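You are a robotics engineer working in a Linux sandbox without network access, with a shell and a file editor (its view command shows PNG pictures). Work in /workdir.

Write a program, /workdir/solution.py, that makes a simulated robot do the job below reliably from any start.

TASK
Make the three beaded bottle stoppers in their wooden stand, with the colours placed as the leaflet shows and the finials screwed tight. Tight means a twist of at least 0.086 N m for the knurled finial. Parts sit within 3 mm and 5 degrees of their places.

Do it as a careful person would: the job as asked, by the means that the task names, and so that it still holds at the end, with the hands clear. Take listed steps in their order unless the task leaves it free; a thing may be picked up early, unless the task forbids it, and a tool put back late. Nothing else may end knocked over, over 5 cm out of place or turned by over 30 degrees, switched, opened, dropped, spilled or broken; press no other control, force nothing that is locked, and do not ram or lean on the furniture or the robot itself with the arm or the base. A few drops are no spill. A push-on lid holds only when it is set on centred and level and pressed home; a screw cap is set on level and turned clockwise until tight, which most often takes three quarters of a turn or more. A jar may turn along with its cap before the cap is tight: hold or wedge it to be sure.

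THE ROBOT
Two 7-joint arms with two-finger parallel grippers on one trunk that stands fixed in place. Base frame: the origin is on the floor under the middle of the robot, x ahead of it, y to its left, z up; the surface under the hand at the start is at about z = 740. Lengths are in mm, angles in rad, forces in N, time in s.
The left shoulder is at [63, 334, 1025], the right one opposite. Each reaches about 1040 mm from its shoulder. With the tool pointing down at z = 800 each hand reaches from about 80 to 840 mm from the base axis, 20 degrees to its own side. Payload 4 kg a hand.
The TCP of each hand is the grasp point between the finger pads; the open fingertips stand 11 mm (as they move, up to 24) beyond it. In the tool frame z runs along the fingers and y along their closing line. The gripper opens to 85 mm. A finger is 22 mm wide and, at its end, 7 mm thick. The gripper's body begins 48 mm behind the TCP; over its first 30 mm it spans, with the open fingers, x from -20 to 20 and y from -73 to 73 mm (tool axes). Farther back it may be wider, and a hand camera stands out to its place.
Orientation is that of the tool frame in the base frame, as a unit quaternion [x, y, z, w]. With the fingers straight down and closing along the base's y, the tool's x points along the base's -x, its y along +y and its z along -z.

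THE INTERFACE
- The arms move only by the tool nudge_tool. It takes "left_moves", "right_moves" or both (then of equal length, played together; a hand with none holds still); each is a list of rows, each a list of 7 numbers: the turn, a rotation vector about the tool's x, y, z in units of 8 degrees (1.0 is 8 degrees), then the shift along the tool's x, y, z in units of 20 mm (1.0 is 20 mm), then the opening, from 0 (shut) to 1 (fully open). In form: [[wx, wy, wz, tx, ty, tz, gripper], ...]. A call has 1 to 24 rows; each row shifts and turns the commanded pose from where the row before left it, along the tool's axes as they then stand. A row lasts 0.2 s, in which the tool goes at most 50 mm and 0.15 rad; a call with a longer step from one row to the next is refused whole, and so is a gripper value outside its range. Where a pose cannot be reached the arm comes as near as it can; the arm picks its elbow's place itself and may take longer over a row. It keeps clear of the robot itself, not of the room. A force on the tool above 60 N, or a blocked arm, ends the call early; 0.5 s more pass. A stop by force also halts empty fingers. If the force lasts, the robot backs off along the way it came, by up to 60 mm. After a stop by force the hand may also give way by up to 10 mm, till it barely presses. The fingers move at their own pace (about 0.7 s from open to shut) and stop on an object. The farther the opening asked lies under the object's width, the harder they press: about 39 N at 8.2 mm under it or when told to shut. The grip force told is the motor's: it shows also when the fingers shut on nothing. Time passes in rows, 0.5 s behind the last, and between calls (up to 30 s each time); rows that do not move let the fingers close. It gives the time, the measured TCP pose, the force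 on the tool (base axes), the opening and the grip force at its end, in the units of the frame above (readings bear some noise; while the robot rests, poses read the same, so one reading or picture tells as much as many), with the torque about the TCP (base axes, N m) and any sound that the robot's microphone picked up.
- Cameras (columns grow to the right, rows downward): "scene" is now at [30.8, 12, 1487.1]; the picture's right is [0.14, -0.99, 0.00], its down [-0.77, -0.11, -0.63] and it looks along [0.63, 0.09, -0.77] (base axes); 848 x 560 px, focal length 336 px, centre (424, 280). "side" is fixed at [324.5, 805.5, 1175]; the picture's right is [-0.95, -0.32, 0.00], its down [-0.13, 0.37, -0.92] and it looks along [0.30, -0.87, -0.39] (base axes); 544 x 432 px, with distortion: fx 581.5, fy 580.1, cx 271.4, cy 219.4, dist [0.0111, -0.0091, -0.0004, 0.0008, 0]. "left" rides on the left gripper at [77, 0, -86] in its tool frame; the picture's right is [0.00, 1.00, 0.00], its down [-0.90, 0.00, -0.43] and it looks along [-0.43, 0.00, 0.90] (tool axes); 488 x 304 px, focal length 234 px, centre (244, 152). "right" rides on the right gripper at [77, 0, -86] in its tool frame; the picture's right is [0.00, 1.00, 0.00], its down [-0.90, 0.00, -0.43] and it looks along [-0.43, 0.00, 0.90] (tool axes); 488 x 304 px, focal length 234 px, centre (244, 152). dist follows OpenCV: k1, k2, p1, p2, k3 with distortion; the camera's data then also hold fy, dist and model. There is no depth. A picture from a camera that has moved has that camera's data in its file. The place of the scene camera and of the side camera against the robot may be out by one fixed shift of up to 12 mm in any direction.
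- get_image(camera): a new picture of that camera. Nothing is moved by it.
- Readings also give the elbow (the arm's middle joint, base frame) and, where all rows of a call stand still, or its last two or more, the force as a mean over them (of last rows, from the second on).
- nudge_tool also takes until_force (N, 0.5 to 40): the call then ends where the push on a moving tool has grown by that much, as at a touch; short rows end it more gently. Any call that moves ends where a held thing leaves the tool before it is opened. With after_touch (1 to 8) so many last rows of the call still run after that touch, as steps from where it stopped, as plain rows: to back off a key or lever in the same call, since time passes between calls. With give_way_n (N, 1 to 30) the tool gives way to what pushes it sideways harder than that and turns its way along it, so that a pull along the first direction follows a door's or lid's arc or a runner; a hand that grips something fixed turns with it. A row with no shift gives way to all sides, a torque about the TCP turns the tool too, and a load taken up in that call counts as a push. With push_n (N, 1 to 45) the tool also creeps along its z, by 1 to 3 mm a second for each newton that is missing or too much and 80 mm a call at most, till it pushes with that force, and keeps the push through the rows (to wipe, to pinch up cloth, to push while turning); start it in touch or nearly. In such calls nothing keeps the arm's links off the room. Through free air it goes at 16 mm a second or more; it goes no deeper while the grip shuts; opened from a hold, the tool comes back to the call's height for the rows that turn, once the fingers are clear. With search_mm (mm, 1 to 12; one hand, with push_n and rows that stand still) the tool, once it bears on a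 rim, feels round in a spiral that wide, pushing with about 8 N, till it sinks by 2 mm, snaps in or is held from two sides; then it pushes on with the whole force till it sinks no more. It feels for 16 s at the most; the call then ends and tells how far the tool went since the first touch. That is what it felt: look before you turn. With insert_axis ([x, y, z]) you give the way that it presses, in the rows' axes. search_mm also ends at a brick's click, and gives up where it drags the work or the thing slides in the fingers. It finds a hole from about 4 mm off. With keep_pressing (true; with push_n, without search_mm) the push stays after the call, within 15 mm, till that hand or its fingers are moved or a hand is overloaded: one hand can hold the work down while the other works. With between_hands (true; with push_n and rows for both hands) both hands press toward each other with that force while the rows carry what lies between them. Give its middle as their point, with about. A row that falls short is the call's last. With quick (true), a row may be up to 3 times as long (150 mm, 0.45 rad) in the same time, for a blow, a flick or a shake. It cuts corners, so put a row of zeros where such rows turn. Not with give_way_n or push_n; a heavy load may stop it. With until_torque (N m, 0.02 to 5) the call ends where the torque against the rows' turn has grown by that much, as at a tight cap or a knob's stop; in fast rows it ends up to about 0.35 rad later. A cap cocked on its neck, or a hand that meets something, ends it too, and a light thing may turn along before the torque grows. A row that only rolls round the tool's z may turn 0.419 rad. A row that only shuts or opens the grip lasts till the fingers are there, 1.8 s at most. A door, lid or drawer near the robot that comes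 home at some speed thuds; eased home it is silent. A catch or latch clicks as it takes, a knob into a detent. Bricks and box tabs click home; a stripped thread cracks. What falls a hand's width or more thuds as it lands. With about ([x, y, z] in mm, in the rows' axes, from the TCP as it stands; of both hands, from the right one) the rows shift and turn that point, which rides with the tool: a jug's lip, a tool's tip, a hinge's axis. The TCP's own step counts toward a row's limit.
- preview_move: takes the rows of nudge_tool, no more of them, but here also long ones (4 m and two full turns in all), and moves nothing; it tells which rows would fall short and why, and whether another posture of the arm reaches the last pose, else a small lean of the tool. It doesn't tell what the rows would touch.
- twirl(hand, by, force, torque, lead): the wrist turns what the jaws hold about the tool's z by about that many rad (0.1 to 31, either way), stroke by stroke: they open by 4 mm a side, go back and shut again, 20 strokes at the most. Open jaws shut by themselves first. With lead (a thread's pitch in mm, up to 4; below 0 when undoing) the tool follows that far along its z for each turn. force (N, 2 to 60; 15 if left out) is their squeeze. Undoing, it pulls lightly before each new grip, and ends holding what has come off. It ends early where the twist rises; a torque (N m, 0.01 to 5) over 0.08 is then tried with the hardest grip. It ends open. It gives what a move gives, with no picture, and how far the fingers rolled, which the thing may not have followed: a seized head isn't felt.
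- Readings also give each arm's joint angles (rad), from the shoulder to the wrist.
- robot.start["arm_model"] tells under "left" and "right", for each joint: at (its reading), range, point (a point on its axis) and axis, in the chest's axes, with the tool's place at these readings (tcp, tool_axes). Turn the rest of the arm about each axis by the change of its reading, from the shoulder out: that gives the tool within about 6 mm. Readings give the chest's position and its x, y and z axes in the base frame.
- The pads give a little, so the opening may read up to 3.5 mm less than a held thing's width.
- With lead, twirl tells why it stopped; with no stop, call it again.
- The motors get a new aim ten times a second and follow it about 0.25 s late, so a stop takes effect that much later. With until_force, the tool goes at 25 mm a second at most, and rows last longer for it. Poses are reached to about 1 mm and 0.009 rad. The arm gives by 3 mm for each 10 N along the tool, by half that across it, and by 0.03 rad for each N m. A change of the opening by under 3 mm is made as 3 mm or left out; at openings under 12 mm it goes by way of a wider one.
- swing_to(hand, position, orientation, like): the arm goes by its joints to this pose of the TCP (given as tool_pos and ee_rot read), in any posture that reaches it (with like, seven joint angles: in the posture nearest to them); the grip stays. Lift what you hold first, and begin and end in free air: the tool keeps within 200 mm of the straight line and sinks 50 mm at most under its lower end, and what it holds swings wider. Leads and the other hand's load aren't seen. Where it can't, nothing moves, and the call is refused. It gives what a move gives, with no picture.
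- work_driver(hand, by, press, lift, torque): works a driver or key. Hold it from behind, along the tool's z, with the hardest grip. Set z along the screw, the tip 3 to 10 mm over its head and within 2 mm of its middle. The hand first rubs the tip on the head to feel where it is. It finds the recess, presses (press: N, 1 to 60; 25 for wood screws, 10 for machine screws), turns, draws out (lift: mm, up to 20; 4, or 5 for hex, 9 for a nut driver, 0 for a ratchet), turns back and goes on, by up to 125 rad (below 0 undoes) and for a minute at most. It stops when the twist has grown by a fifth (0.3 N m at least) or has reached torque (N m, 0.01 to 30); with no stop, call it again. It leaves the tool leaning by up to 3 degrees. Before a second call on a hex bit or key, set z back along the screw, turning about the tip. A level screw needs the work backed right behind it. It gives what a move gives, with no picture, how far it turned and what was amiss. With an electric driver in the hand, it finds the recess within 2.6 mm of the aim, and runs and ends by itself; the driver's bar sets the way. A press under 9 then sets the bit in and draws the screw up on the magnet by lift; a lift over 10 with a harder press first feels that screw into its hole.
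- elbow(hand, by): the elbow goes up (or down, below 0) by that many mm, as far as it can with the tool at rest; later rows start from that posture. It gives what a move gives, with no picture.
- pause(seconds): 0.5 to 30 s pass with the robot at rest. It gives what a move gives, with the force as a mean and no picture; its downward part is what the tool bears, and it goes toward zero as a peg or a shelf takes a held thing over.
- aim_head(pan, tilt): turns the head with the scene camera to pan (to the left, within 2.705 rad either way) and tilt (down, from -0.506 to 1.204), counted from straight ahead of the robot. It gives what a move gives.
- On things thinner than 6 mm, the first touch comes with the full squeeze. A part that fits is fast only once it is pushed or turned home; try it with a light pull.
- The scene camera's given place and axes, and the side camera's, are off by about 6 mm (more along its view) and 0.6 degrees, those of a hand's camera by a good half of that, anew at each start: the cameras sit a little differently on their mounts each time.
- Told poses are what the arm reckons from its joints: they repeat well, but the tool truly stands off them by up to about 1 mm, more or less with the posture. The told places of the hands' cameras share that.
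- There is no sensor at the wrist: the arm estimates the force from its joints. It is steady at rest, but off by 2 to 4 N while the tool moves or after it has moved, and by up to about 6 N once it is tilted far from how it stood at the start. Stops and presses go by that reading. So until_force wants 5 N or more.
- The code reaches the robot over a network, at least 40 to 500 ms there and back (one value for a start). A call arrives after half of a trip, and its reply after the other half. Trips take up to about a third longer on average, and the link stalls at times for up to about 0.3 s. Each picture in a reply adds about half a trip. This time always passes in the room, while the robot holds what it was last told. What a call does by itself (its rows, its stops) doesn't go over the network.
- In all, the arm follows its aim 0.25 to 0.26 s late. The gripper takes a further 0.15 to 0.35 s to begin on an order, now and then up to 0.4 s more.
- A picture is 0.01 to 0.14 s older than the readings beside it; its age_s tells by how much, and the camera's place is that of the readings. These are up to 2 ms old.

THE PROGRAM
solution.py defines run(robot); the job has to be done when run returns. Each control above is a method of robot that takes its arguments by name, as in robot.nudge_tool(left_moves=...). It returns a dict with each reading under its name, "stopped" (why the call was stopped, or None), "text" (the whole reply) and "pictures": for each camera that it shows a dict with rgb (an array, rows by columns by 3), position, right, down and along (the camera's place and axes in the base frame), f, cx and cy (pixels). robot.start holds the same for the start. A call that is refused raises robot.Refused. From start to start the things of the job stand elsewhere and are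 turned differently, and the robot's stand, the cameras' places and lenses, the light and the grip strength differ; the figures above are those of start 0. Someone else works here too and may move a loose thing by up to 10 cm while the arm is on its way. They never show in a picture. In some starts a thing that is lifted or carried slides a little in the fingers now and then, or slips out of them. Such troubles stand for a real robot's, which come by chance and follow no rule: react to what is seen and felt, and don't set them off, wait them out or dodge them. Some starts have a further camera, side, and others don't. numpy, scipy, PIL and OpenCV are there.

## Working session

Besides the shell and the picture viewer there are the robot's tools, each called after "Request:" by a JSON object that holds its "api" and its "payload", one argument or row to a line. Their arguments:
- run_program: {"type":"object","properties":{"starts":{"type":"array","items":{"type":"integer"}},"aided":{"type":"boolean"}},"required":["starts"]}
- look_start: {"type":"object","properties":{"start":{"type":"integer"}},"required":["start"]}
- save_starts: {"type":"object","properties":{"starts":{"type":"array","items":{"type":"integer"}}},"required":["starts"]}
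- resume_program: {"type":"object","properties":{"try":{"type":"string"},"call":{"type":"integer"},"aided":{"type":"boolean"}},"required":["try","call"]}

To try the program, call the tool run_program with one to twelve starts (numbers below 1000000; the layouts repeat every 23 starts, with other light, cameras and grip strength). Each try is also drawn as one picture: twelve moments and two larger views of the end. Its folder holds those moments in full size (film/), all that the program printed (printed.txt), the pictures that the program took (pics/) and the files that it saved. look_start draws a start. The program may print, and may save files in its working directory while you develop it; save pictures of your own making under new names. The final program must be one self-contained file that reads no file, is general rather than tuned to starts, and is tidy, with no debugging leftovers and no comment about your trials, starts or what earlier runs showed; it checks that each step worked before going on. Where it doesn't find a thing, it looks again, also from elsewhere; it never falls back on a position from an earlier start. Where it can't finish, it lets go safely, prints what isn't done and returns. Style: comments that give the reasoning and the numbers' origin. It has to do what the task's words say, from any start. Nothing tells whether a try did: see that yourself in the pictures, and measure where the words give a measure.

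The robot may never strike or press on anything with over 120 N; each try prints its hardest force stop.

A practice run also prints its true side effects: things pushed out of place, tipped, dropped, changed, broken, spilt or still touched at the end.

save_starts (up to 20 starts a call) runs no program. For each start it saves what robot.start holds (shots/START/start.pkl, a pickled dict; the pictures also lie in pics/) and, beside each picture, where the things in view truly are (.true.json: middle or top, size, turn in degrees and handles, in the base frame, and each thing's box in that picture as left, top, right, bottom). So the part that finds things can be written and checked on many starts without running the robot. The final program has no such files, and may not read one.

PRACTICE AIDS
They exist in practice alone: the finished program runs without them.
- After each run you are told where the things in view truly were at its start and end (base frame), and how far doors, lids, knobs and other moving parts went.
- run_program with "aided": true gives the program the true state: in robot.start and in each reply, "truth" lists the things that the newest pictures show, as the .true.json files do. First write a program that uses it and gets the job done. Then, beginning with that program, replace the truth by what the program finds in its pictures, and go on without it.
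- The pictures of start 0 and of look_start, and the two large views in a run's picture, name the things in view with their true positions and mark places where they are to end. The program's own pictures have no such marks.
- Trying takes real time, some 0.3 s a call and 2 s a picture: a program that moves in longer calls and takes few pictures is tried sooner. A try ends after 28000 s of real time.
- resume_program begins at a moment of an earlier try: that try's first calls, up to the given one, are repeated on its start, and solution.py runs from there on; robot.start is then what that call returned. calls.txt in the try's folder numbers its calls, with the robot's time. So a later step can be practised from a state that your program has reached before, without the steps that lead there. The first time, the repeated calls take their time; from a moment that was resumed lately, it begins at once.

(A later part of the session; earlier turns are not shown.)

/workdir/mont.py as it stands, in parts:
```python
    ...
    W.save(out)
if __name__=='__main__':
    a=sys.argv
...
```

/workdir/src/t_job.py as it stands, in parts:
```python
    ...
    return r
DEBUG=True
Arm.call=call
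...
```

Request:
{"api": "run_program", "payload": {
  "starts": [4,10],
  "aided": true
}}

```text
start 4: the program ran to its end; ended at 281 s after 137 calls; force stops 0; side effects: none; picture: runs/014_start4/film.png
truly, at the start (base frame, mm): stopper blank middle [753.0, 205.0, 810.0], turned -90.0 degrees; white disc bead middle [613.0, 280.0, 766.0], turned -90.0 degrees; blue swirl bead middle [738.0, 142.0, 767.0], turned 69.0 degrees; stopper blank middle [683.0, 205.0, 810.0], turned -90.0 degrees; yellow disc bead middle [753.0, 280.0, 766.0], turned -90.0 degrees; green swirl bead middle [540.0, -130.0, 767.0], turned 81.0 degrees; stopper blank middle [613.0, 205.0, 810.0], turned -90.0 degrees; purple disc bead middle [683.0, 280.0, 766.0], turned -90.0 degrees; orange swirl bead middle [658.0, -157.0, 767.0], turned 101.0 degrees; knurled finial middle [867.0, -241.0, 751.0], turned -74.0 degrees; knurled finial middle [655.0, -207.0, 764.0], turned 29.0 degrees; knurled finial middle [547.0, -233.0, 764.0], turned 138.0 degrees; stopper stand middle [663.0, 40.0, 781.0], turned -90.0 degrees; stopper board middle [663.0, 40.0, 769.0], turned -90.0 degrees
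truly, at the end (base frame, mm): stopper blank middle [753.0, 205.0, 810.0], turned -90.0 degrees; white disc bead middle [613.0, 280.0, 766.0], turned -90.0 degrees; blue swirl bead middle [738.0, 142.0, 767.0], turned 69.0 degrees; stopper blank middle [683.0, 205.0, 810.0], turned -90.0 degrees; yellow disc bead middle [753.0, 280.0, 766.0], turned -90.0 degrees; green swirl bead middle [540.0, -130.0, 767.0], turned 81.0 degrees; stopper blank middle [613.0, 205.0, 810.0], turned -90.0 degrees; purple disc bead middle [683.0, 280.0, 766.0], turned -90.0 degrees; orange swirl bead middle [658.0, -157.0, 767.0], turned 101.0 degrees; knurled finial middle [867.0, -241.0, 751.0], turned -74.0 degrees; knurled finial middle [655.0, -207.0, 764.0], turned 29.0 degrees; knurled finial middle [547.0, -233.0, 764.0], turned 138.0 degrees; stopper stand middle [663.0, 40.0, 781.0], turned -90.0 degrees; stopper board middle [663.0, 40.0, 769.0], turned -90.0 degrees
85922473986 
nudge_tool right 16 None [ 846.1 -242.4  789.6] [ 0.08  1.09 -0.06  1.    0.08  0.56 -0.03] -0.018654104034731174 
nudge_tool right 1 None [ 846.2 -243.2  799.9] [ 0.08  1.08 -0.07  1.    0.08  0.58 -0.03] -0.01103809865684865 
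nudge_tool right 20 None [ 844.4 -242.9  798.6] [ 0.29  1.1   0.46  1.02 -0.65  0.65 -2.06] 2.4486643198038216 
nudge_tool right 1 None [ 843.4 -243.9  794.4] [ 0.29  1.1   0.45  1.02 -0.65  0.64 -2.05] 2.4400117424037693 
nudge_tool right 1 None [ 843.7 -244.1  800.1] [ 0.29  1.09  0.46  1.02 -0.64  0.65 -2.05] 2.439329677823657 
nudge_tool right 24 None [ 842.2 -243.7  798.8] [ 0.04  1.08 -0.16  1.01  0.24  0.58  0.38] -0.5008640429840868 
nudge_tool right 10 None [ 841.2 -242.8  798.4] [-0.06  1.11 -0.42  1.02  0.6   0.62  1.4 ] -1.7515102061392371 
nudge_tool right 1 None [ 841.6 -243.2  799.6] [-0.06  1.11 -0.42  1.01  0.6   0.62  1.4 ] -1.7427333473311568 
nudge_tool right 23 None [ 841.3 -243.7  799.2] [ 0.17  1.06  0.15  1.04 -0.23  0.56 -0.89] 1.050955927012119 
nudge_tool right 1 None [ 842.1 -243.9  797.9] [ 0.16  1.07  0.14  1.02 -0.23  0.58 -0.89] 1.03757411705306 
nudge_tool right 1 None [ 842.4 -243.8  804.4] [ 0.17  1.06  0.15  1.02 -0.23  0.59 -0.89] 1.0339635991987415 
nudge_tool right 10 None [ 654.1 -207.   808.6] [ 0.16  0.93 -0.09  1.18  0.08  1.04 -0.04] 0.00267003247301939 
nudge_tool right 17 None [ 656.1 -206.6  807.8] [ 0.4   0.95  0.42  1.19 -0.39  1.08 -1.84] 2.0949197845941825 
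nudge_tool right 24 None [ 656.  -206.5  808.8] [ 0.07  0.95 -0.28  1.16  0.26  1.06  0.71] -0.8618995991132093 
nudge_tool right 10 None [ 655.6 -206.6  808.3] [-0.04  1.01 -0.56  1.15  0.52  1.12  1.79] -2.09471456476029 
nudge_tool right 9 None [ 654.8 -206.7  809.3] [ 0.04  0.96 -0.34  1.16  0.32  1.07  0.85] -1.0401476998687282 
nudge_tool right 9 None [ 547.3 -233.9  809.5] [ 0.14  0.72 -0.08  1.65  0.07  0.77 -0.04] -0.007341834370155756 
nudge_tool right 17 None [ 546.6 -231.9  809.2] [ 0.5   0.75  0.49  1.66 -0.45  0.84 -1.71] 2.10117644667904 
nudge_tool right 24 None [ 547.1 -232.4  809.1] [ 0.01  0.74 -0.3   1.64  0.28  0.81  0.64] -0.8610093164400239 
nudge_tool right 10 None [ 546.9 -233.1  809.4] [-0.18  0.82 -0.62  1.63  0.58  0.89  1.63] -2.0976997420587775 
nudge_tool right 24 None [ 547.6 -233.   808.8] [ 0.29  0.72  0.15  1.65 -0.14  0.79 -0.67] 0.803154823018571 
nudge_tool right 2 None [ 547.1 -233.   809.3] [ 0.33  0.72  0.22  1.65 -0.21  0.79 -0.86] 1.0439927068088513 
real 175.23207879066467

start 10: the program ran to its end; ended at 286 s after 141 calls; force stops 0; side effects: none; picture: runs/014_start10/film.png
truly, at the start (base frame, mm): stopper blank middle [753.0, 155.0, 810.0], turned -90.0 degrees; white disc bead middle [613.0, 230.0, 766.0], turned -90.0 degrees; blue swirl bead middle [738.0, -109.0, 767.0], turned -13.0 degrees; stopper blank middle [683.0, 155.0, 810.0], turned -90.0 degrees; yellow disc bead middle [753.0, 230.0, 766.0], turned -90.0 degrees; green swirl bead middle [567.0, -17.0, 767.0], turned -86.0 degrees; stopper blank middle [613.0, 155.0, 810.0], turned -90.0 degrees; purple disc bead middle [683.0, 230.0, 766.0], turned -90.0 degrees; orange swirl bead middle [775.0, 105.0, 767.0],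 turned 84.0 degrees; knurled finial middle [783.0, -240.0, 764.0], turned -37.0 degrees; knurled finial middle [756.0, -358.0, 750.0], turned -145.0 degrees; knurled finial middle [561.0, -206.0, 764.0], turned 112.0 degrees; stopper stand middle [663.0, -10.0, 781.0], turned -90.0 degrees; stopper board middle [663.0, -10.0, 769.0], turned -90.0 degrees
truly, at the end (base frame, mm): stopper blank middle [753.0, 155.0, 810.0], turned -90.0 degrees; white disc bead middle [613.0, 230.0, 766.0], turned -90.0 degrees; blue swirl bead middle [789.0, -161.0, 767.0], turned -16.0 degrees; stopper blank middle [683.0, 155.0, 810.0], turned -90.0 degrees; yellow disc bead middle [753.0, 230.0, 766.0], turned -90.0 degrees; green swirl bead middle [567.0, -17.0, 767.0], turned -86.0 degrees; stopper blank middle [613.0, 155.0, 810.0], turned -90.0 degrees; purple disc bead middle [683.0, 230.0, 766.0], turned -90.0 degrees; orange swirl bead middle [775.0, 105.0, 767.0], turned 84.0 degrees; knurled finial middle [783.0, -240.0, 764.0], turned -37.0 degrees; knurled finial middle [756.0, -358.0, 750.0], turned -145.0 degrees; knurled finial middle [561.0, -206.0, 764.0], turned 112.0 degrees; stopper stand middle [663.0, -10.0, 781.0], turned -90.0 degrees; stopper board middle [663.0, -10.0, 769.0], turned -90.0 degrees; stopper leaflet middle [936.0, -10.0, 873.0], turned -90.0 degrees
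2364063903395973 
nudge_tool right 1 None [566.9 -17.4 820.9] [ 0.45  0.9  -0.2   1.22  0.18  1.04 -0.11] -0.0032823723349813434 
nudge_tool right 17 None [567.3 -17.2 820.8] [ 0.23  1.   -0.7   1.2   0.63  1.15  1.71] -2.096170255365716 
nudge_tool right 1 None [567.  -17.1 812.4] [ 0.24  1.   -0.69  1.22  0.64  1.12  1.69] -2.089975622569213 
nudge_tool right 2 None [566.5 -17.4 836.5] [ 0.23  0.97 -0.7   1.2   0.62  1.17  1.7 ] -2.0900612472142672 
nudge_tool right 21 None [ 771.8 -241.4  836.6] [ 0.06  1.   -0.15  0.96  0.16  0.95 -0.08] 0.0027346531580424243 
nudge_tool right 2 None [ 772.5 -241.3  807.6] [ 0.06  1.03 -0.15  0.98  0.16  0.89 -0.08] 0.005432442508175472 
nudge_tool right 17 None [ 772.7 -241.2  807.2] [ 0.25  1.03  0.31  1.   -0.35  0.9  -1.89] 2.0898789979393126 
nudge_tool right 24 None [ 773.  -240.9  807. ] [-0.01  1.06 -0.34  0.97  0.36  0.92  0.68] -0.8608305833391574 
nudge_tool right 10 None [ 772.5 -241.8  807.3] [-0.09  1.1  -0.57  0.97  0.62  0.97  1.79] -2.092316931544466 
nudge_tool right 9 None [ 772.5 -241.7  807.6] [-0.03  1.06 -0.38  0.99  0.42  0.91  0.83] -1.051782980431558 
nudge_tool right 10 None [ 755.9 -357.2  795. ] [-0.08  1.2  -0.16  0.61  0.14  1.34 -0.04] 8.679064292852285e-05 
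nudge_tool right 17 None [ 756.2 -357.   795. ] [ 0.01  1.2   0.2   0.61 -0.18  1.34 -2.03] 2.10138957335437 
nudge_tool right 24 None [ 756.2 -357.7  794.9] [-0.11  1.22 -0.29  0.6   0.28  1.35  0.78] -0.8636717124556291 
nudge_tool right 10 None [ 755.9 -357.3  794.9] [-0.16  1.23 -0.46  0.61  0.44  1.36  1.96] -2.100842864980527 
nudge_tool right 24 None [ 755.9 -357.2  794.8] [-0.05  1.19 -0.03  0.62  0.02  1.32 -0.81] 0.805448726240339 
nudge_tool right 2 None [ 756.1 -357.6  794.7] [-0.04  1.19  0.02  0.63 -0.02  1.32 -1.04] 1.0519307750467854 
nudge_tool right 11 None [ 560.6 -206.5  810. ] [ 0.06  0.78 -0.31  1.56  0.3   0.85 -0.22] 0.003721451820076644 
nudge_tool right 17 None [ 561.1 -206.4  807.7] [ 0.38  0.76  0.25  1.58 -0.24  0.84 -1.88] 2.0855563184840533 
nudge_tool right 24 None [ 560.  -206.4  807.5] [-0.06  0.82 -0.52  1.56  0.49  0.89  0.48] -0.8534180758222496 
nudge_tool right 10 None [ 560.9 -206.4  807.7] [-0.22  0.93 -0.83  1.55  0.77  1.01  1.51] -2.090207486121911 
nudge_tool right 24 None [ 560.6 -206.3  810. ] [ 0.19  0.75 -0.08  1.57  0.07  0.82 -0.86] 0.8078029139721337 
nudge_tool right 2 None [ 560.8 -206.1  810.4] [ 0.22  0.75 -0.04  1.57  0.03  0.82 -1.06] 1.04163504499241 
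real 181.37987780570984
```

```bash
cd /workdir && sed -i 's/^DEBUG=True/DEBUG=False/' src/t_job.py && cat src/a_head.py src/b_space.py src/c_arm.py src/e_plan.py src/t_job.py > solution.py; cat mont.py; cat > sheet.py <<'E'
import pickle,sys,cv2,numpy as np
def sheet(ims,cols,out,labels=None):
    h=max(i.shape[0] for i in ims); w=max(i.shape[1] for i in ims)
    rows=(len(ims)+cols-1)//cols
    S=np.zeros((rows*h,cols*w,3),np.uint8)
    for k,i in enumerate(ims):
        if i.ndim==2: i=np.dstack([i]*3)
        y,x=k//cols*h,k%cols*w
        S[y:y+i.shape[0],x:x+i.shape[1]]=np.clip(i,0,255)
        if labels: cv2.putText(S,str(labels[k]),(x+3,y+12),0,0.4,(255,0,0),1)
    cv2.imwrite(out,S[...,::-1])
if __name__=='__main__':
    L=pickle.load(open(sys.argv[1]+'/log.pkl','rb'))
    sel=[l for l in L if sys.argv[2] in l['tag']]
    sheet([l['pic']['rgb'] for l in sel],int(sys.argv[3]),sys.argv[4],[l['tag'] for l in sel])
E
python sheet.py runs/014_start4 finial 4 v/a.png; python sheet.py runs/014_start4 survey 4 v/b.png;  python sheet.py runs/014_start4 calib 4 v/c.png
```

```text
import sys,glob
from PIL import Image, ImageDraw
def mont(files,out,cols=3,sc=1.0,crop=None):
    ims=[Image.open(f).convert('RGB') for f in files]
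    if crop: ims=[i.crop(crop) for i in ims]
    w=int(max(i.width for i in ims)*sc);h=int(max(i.height for i in ims)*sc)
    W=Image.new('RGB',(w*cols,h*((len(ims)+cols-1)//cols)))
    for k,i in enumerate(ims):
        i=i.resize((int(i.width*sc),int(i.height*sc)),Image.BICUBIC)
        ImageDraw.Draw(i).text((2,2),files[k].split('/')[-1],fill=(255,0,255))
        W.paste(i,(w*(k%cols),h*(k//cols)))
    W.save(out)
if __name__=='__main__':
    a=sys.argv
    crop=None if a[4]=='-' else tuple(map(int,a[4].split(',')))
    mont(a[5:],a[1],int(a[2]),float(a[3]),crop)
```

View /workdir/v/a.png

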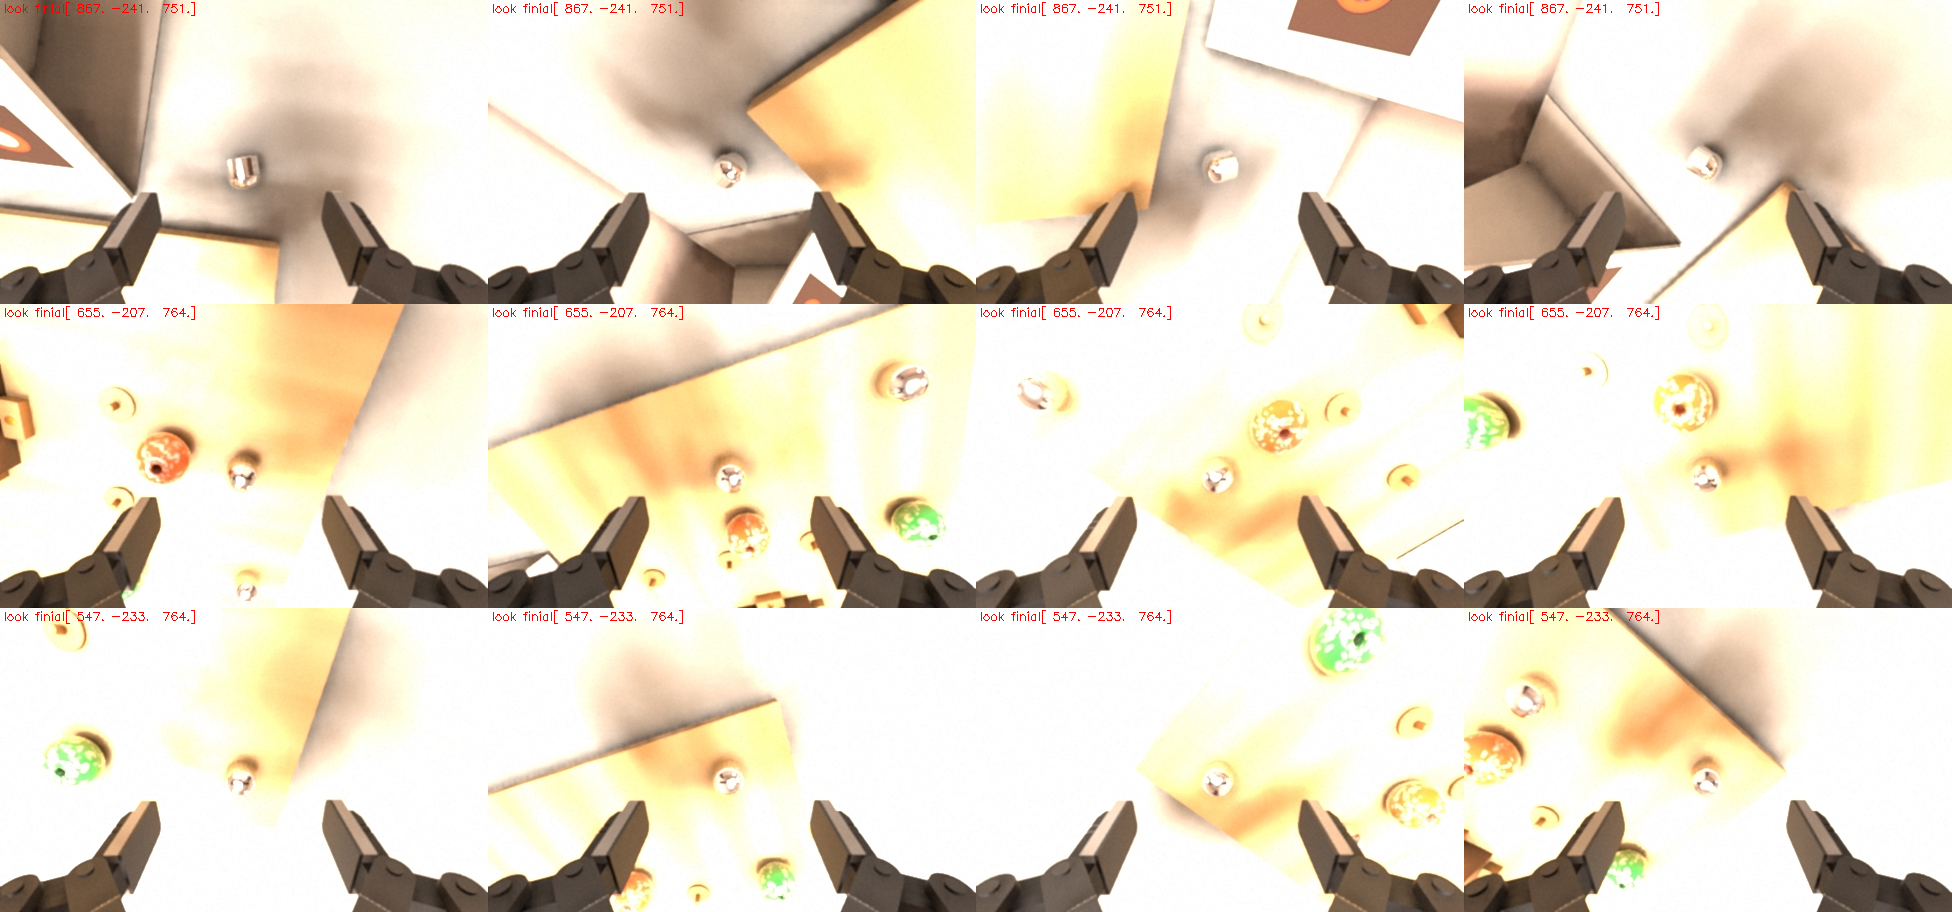

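View /workdir/v/b.png

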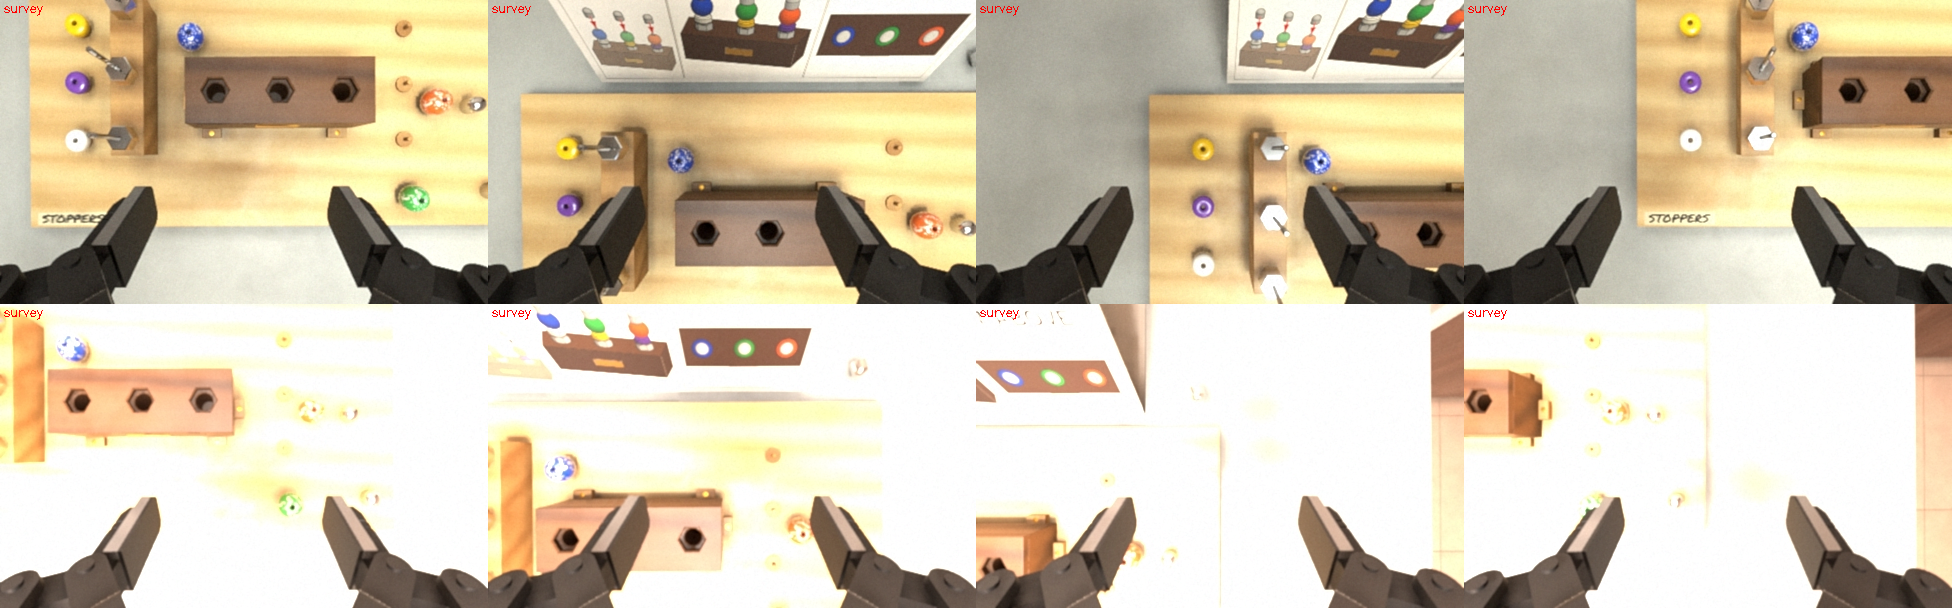

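View /workdir/v/c.png

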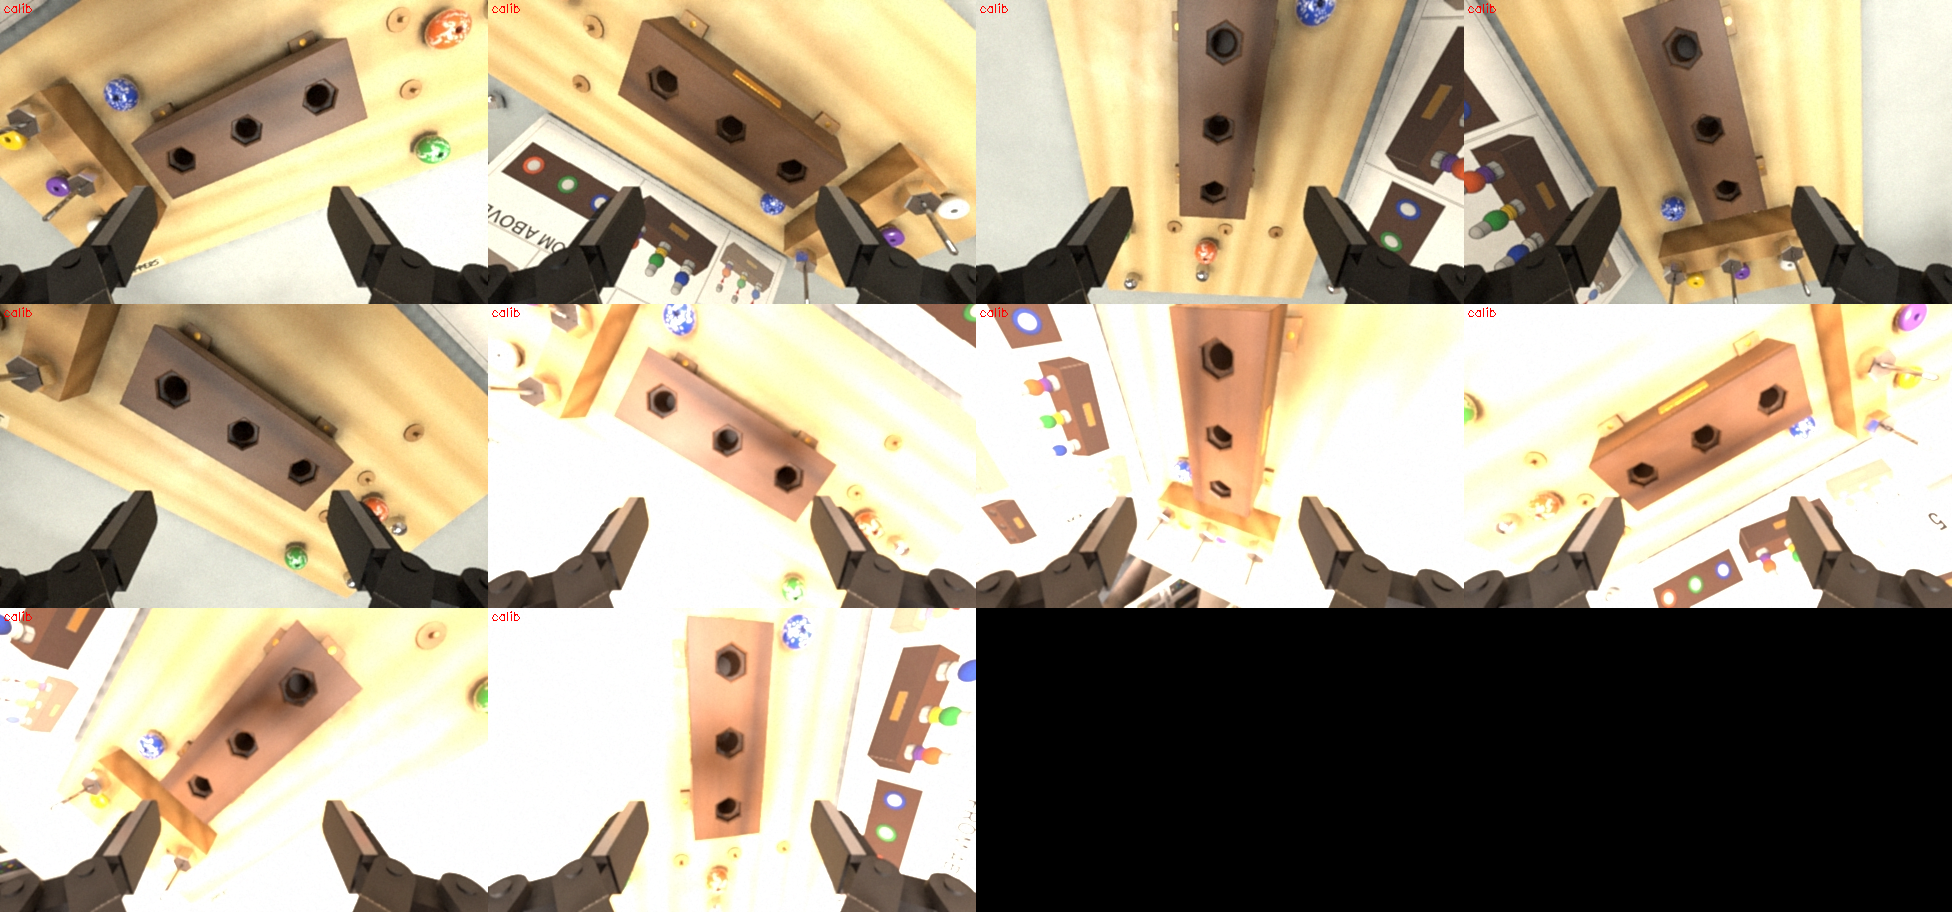

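```bash
cd /workdir && python - <<'E'
import pickle,numpy as np
from sheet import sheet
ims=[];lab=[]
for s in range(0,16):
    d=pickle.load(open(f'shots/{s}/start.pkl','rb'))
    for c in ('left','right'):
        im=d['pictures'][c]['rgb']; ims.append(im[::2,::2]); lab.append(f'{s}{c} {im.mean():.0f}')
sheet(ims,8,'v/a.png',lab)
for r in ('014_start4','014_start10'):
    L=pickle.load(open(f'runs/{r}/log.pkl','rb'))
    print(r,[(l['arm'][0],l['tag'][:6],int(l['pic']['rgb'].mean()),int(100*(l['pic']['rgb'].min(2)>250).mean())) for l in L])
E
python sheet.py runs/014_start10 look 7 v/b.png
```

```text
014_start4 [('l', 'scene', 104, 0), ('l', 'calib', 166, 3), ('l', 'calib', 159, 0), ('l', 'calib', 156, 0), ('l', 'calib', 153, 0), ('l', 'calib', 158, 0), ('l', 'survey', 176, 0), ('l', 'survey', 160, 1), ('l', 'survey', 158, 1), ('l', 'survey', 171, 0), ('l', 'leafle', 160, 0), ('l', 'look b', 153, 0), ('l', 'look b', 151, 0), ('l', 'look w', 158, 2), ('l', 'look w', 136, 0), ('l', 'look b', 113, 0), ('l', 'look b', 127, 0), ('l', 'look b', 151, 0), ('l', 'look b', 154, 0), ('l', 'look y', 145, 2), ('l', 'look y', 130, 0), ('l', 'look b', 155, 0), ('l', 'look b', 162, 0), ('l', 'look p', 144, 2), ('l', 'look p', 134, 0), ('r', 'calib', 215, 35), ('r', 'calib', 209, 44), ('r', 'calib', 211, 34), ('r', 'calib', 206, 30), ('r', 'calib', 216, 50), ('r', 'survey', 224, 52), ('r', 'survey', 215, 41), ('r', 'survey', 225, 67), ('r', 'survey', 227, 67), ('r', 'leafle', 214, 44), ('r', 'look g', 224, 45), ('r', 'look g', 224, 48), ('r', 'look o', 207, 28), ('r', 'look o', 209, 12), ('r', 'look f', 193, 17), ('r', 'look f', 197, 22), ('r', 'look f', 218, 39), ('r', 'look f', 199, 26), ('r', 'look f', 217, 31), ('r', 'look f', 213, 17), ('r', 'look f', 228, 49), ('r', 'look f', 225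, 45), ('r', 'look f', 227, 57), ('r', 'look f', 224, 49), ('r', 'look f', 231, 60), ('r', 'look f', 220, 42)]
014_start10 [('l', 'scene', 107, 0), ('l', 'calib', 129, 0), ('l', 'calib', 122, 0), ('l', 'calib', 113, 0), ('l', 'calib', 116, 0), ('l', 'calib', 131, 0), ('l', 'survey', 137, 0), ('l', 'survey', 120, 0), ('l', 'survey', 131, 0), ('l', 'survey', 126, 0), ('l', 'leafle', 114, 0), ('l', 'look b', 118, 0), ('l', 'look b', 108, 0), ('l', 'look w', 115, 0), ('l', 'look w', 110, 0), ('l', 'look b', 106, 0), ('l', 'look b', 119, 0), ('l', 'look y', 116, 2), ('l', 'look y', 98, 0), ('l', 'look b', 131, 0), ('l', 'look b', 128, 0), ('l', 'look p', 117, 2), ('l', 'look p', 110, 0), ('l', 'look o', 91, 0), ('l', 'look o', 99, 1), ('r', 'calib', 92, 0), ('r', 'calib', 86, 0), ('r', 'calib', 87, 0), ('r', 'calib', 100, 0), ('r', 'calib', 92, 0), ('r', 'survey', 93, 0), ('r', 'survey', 89, 0), ('r', 'survey', 93, 0), ('r', 'survey', 112, 0), ('r', 'leafle', 87, 0), ('r', 'look b', 71, 0), ('r', 'look b', 76, 0), ('r', 'look g', 84, 0), ('r', 'look g', 85, 0), ('r', 'look f', 88, 0), ('r', 'look f', 85, 0), ('r', 'look f', 87, 0), ('r', 'look f', 82, 0), ('r', 'look f', 87, 0), ('r', 'look f', 76, 0), ('r', 'look f', 94, 0), ('r', 'look f', 84, 0), ('r', 'look f', 102, 0), ('r', 'look f', 92, 0), ('r', 'look f', 107, 0), ('r', 'look f', 89, 0)]
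```

View /workdir/v/a.png

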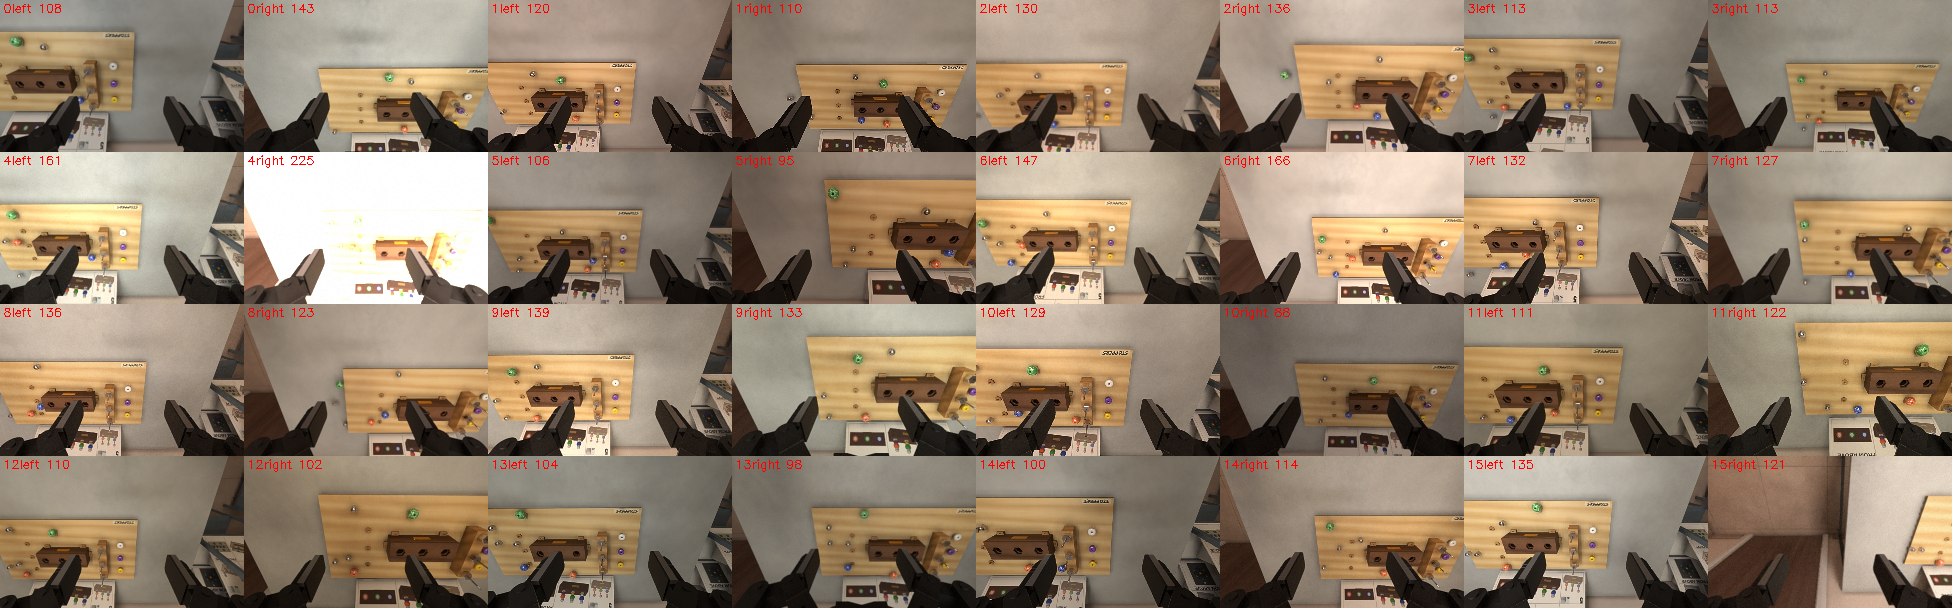

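View /workdir/v/b.png

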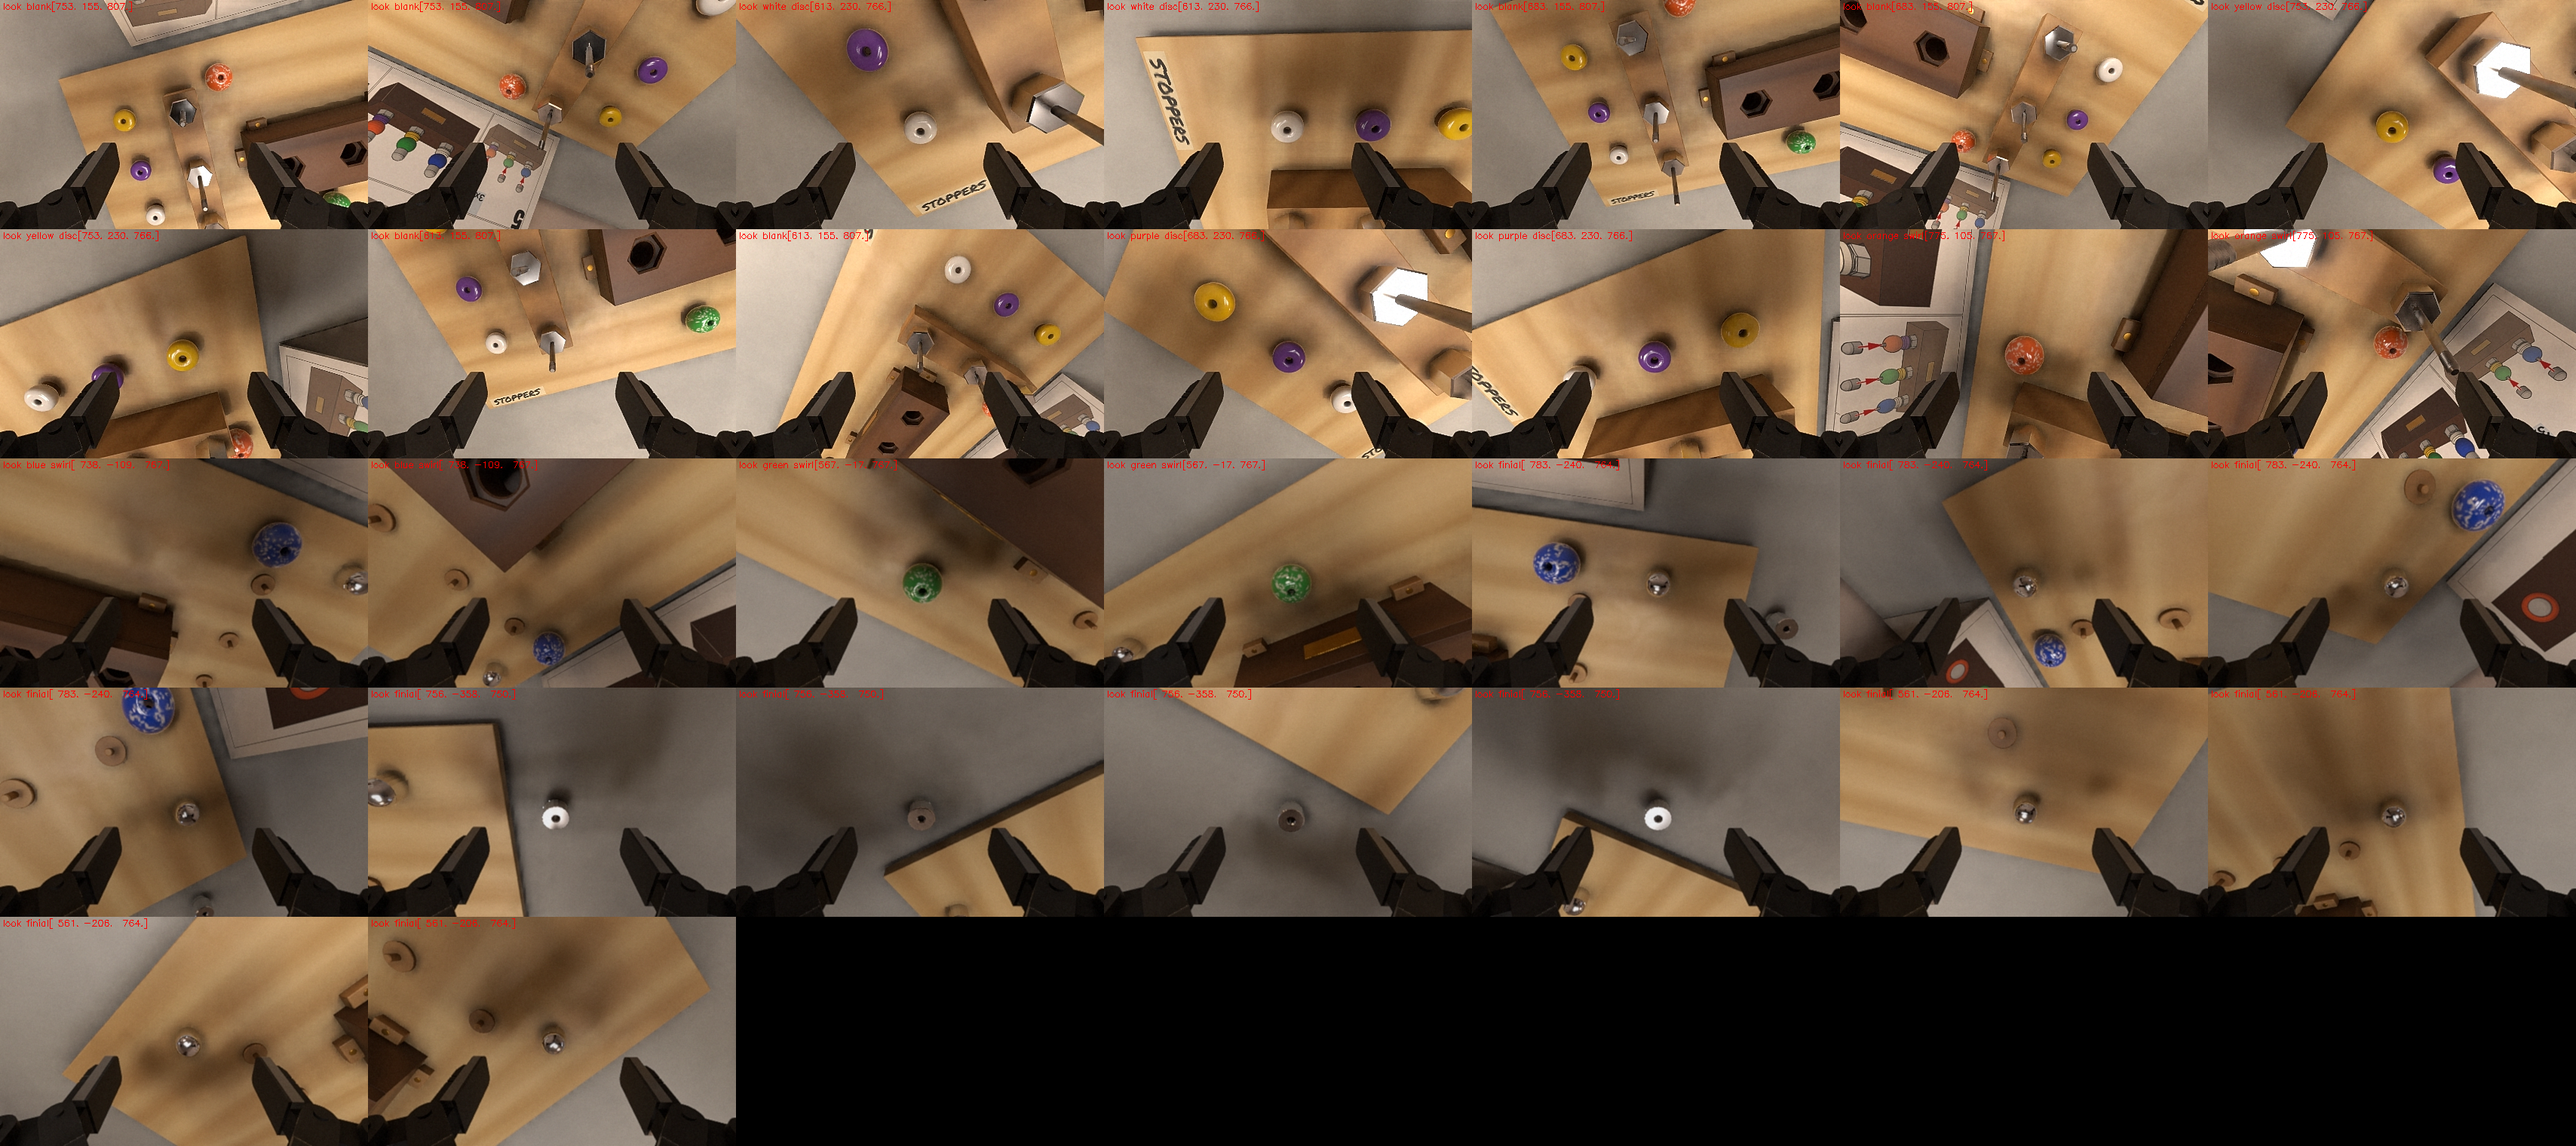

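```bash
cd /workdir && python - <<'E'
import pickle,numpy as np
from sheet import sheet
for s in range(0,32):
    d=pickle.load(open(f'shots/{s}/start.pkl','rb'))
    print(s,{c[:2]:(int(p['rgb'].mean()),int(100*(p['rgb'].min(2)>250).mean())) for c,p in d['pictures'].items()},end='; ')
ims=[]
for r in ('014_start4','014_start10'):
    L=pickle.load(open(f'runs/{r}/log.pkl','rb'))
    ims+=[l['pic']['rgb'] for l in L if l['tag']=='leaflet']
    print()
    print([t for t in L[-6]['truth'] if 'finial' in t['name']])
sheet(ims,4,'v/a.png')
L=pickle.load(open(f'runs/014_start4/log.pkl','rb'))
print([t for t in L[-10]['truth'] if 'finial' in t['name']]); print(L[0]['pic'].keys())
sheet([L[0]['pic']['rgb'],pickle.load(open(f'runs/014_start10/log.pkl','rb'))[0]['pic']['rgb']],2,'v/b.png')
E
```

```text
0 {'sc': (117, 0), 'ri': (143, 0), 'le': (107, 0), 'si': (120, 0)}; 1 {'sc': (103, 0), 'ri': (110, 0), 'le': (120, 0), 'si': (127, 0)}; 2 {'sc': (139, 2), 'ri': (136, 0), 'le': (129, 0), 'si': (137, 0)}; 3 {'sc': (108, 0), 'ri': (112, 0), 'le': (112, 0), 'si': (125, 0)}; 4 {'sc': (104, 0), 'ri': (224, 69), 'le': (160, 0), 'si': (89, 0)}; 5 {'sc': (99, 0), 'ri': (94, 0), 'le': (106, 0), 'si': (99, 0)}; 6 {'sc': (119, 0), 'ri': (166, 0), 'le': (146, 0), 'si': (133, 0)}; 7 {'sc': (118, 0), 'ri': (127, 0), 'le': (132, 0), 'si': (112, 0)}; 8 {'sc': (122, 0), 'ri': (123, 0), 'le': (135, 0), 'si': (133, 0)}; 9 {'sc': (123, 0), 'ri': (132, 0), 'le': (139, 0), 'si': (136, 0)}; 10 {'sc': (125, 0), 'ri': (87, 0), 'le': (128, 0), 'si': (113, 0)}; 11 {'sc': (119, 0), 'ri': (121, 0), 'le': (110, 0), 'si': (117, 0)}; 12 {'sc': (104, 0), 'ri': (102, 0), 'le': (109, 0), 'si': (110, 0)}; 13 {'sc': (100, 0), 'ri': (98, 0), 'le': (103, 0), 'si': (105, 0)}; 14 {'sc': (105, 0), 'ri': (113, 0), 'le':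 (100, 0), 'si': (100, 0)}; 15 {'sc': (119, 0), 'ri': (121, 0), 'le': (135, 0), 'si': (130, 0)}; 16 {'sc': (113, 0), 'ri': (122, 0), 'le': (92, 0), 'si': (118, 0)}; 17 {'sc': (98, 0), 'ri': (103, 0), 'le': (113, 0), 'si': (112, 0)}; 18 {'sc': (108, 0), 'ri': (92, 0), 'le': (113, 0), 'si': (98, 0)}; 19 {'sc': (104, 0), 'ri': (100, 0), 'le': (92, 0), 'si': (105, 0)}; 20 {'sc': (137, 0), 'ri': (150, 0), 'le': (120, 0), 'si': (130, 0)}; 21 {'sc': (101, 0), 'ri': (89, 0), 'le': (106, 0), 'si': (103, 0)}; 22 {'sc': (106, 0), 'ri': (126, 0), 'le': (127, 0), 'si': (112, 0)}; 23 {'sc': (106, 0), 'ri': (125, 0), 'le': (112, 0), 'si': (118, 0)}; 24 {'sc': (111, 0), 'ri': (107, 0), 'le': (124, 0), 'si': (110, 0)}; 25 {'sc': (105, 0), 'ri': (126, 0), 'le': (107, 0), 'si': (108, 0)}; 26 {'sc': (135, 0), 'ri': (128, 0), 'le': (119, 0), 'si': (122, 0)}; 27 {'sc': (137, 0), 'ri': (145, 0), 'le': (152, 0), 'si': (131, 0)}; 28 {'sc': (119, 0), 'ri': (142, 0), 'le': (126, 0), 'si': (119, 0)}; 29 {'sc': (126, 1), 'ri': (136, 0), 'le': (123, 0), 'si': (128, 0)}; 30 {'sc': (127, 0), 'ri': (128, 0), 'le': (117, 0), 'si': (125, 0)}; 31 {'sc': (110, 0), 'ri': (126, 0), 'le': (103, 0), 'si': (119, 0)}; 
[{'name': 'knurled finial', 'centre': [867.0, -241.0, 751.0], 'size': [21.0, 21.0, 20.0], 'yaw': -74.0, 'tilt': 90, 'foot_top_z': [736.0, 765.0]}, {'name': 'knurled finial', 'centre': [655.0, -207.0, 764.0], 'size': [21.0, 21.0, 20.0], 'yaw': 29.0, 'tilt': 0, 'foot_top_z': [754.0, 774.0]}, {'name': 'knurled finial', 'centre': [547.0, -233.0, 764.0], 'size': [21.0, 21.0, 20.0], 'yaw': 138.0, 'tilt': 0, 'foot_top_z': [754.0, 774.0]}]

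[{'name': 'knurled finial', 'centre': [783.0, -240.0, 764.0], 'size': [21.0, 21.0, 20.0], 'yaw': -37.0, 'tilt': 0, 'foot_top_z': [754.0, 774.0]}, {'name': 'knurled finial', 'centre': [756.0, -358.0, 750.0], 'size': [21.0, 21.0, 20.0], 'yaw': -145.0, 'tilt': 180, 'foot_top_z': [740.0, 760.0]}, {'name': 'knurled finial', 'centre': [561.0, -206.0, 764.0], 'size': [21.0, 21.0, 20.0], 'yaw': 112.0, 'tilt': 0, 'foot_top_z': [754.0, 774.0]}]
[{'name': 'knurled finial', 'centre': [867.0, -241.0, 751.0], 'size': [21.0, 21.0, 20.0], 'yaw': -74.0, 'tilt': 90, 'foot_top_z': [736.0, 765.0]}, {'name': 'knurled finial', 'centre': [655.0, -207.0, 764.0], 'size': [21.0, 21.0, 20.0], 'yaw': 29.0, 'tilt': 0, 'foot_top_z': [754.0, 774.0]}, {'name': 'knurled finial', 'centre': [547.0, -233.0, 764.0], 'size': [21.0, 21.0, 20.0], 'yaw': 138.0, 'tilt': 0, 'foot_top_z': [754.0, 774.0]}]
dict_keys(['position', 'right', 'down', 'along', 'f', 'cx', 'cy', 'age_s', 'rgb'])
```

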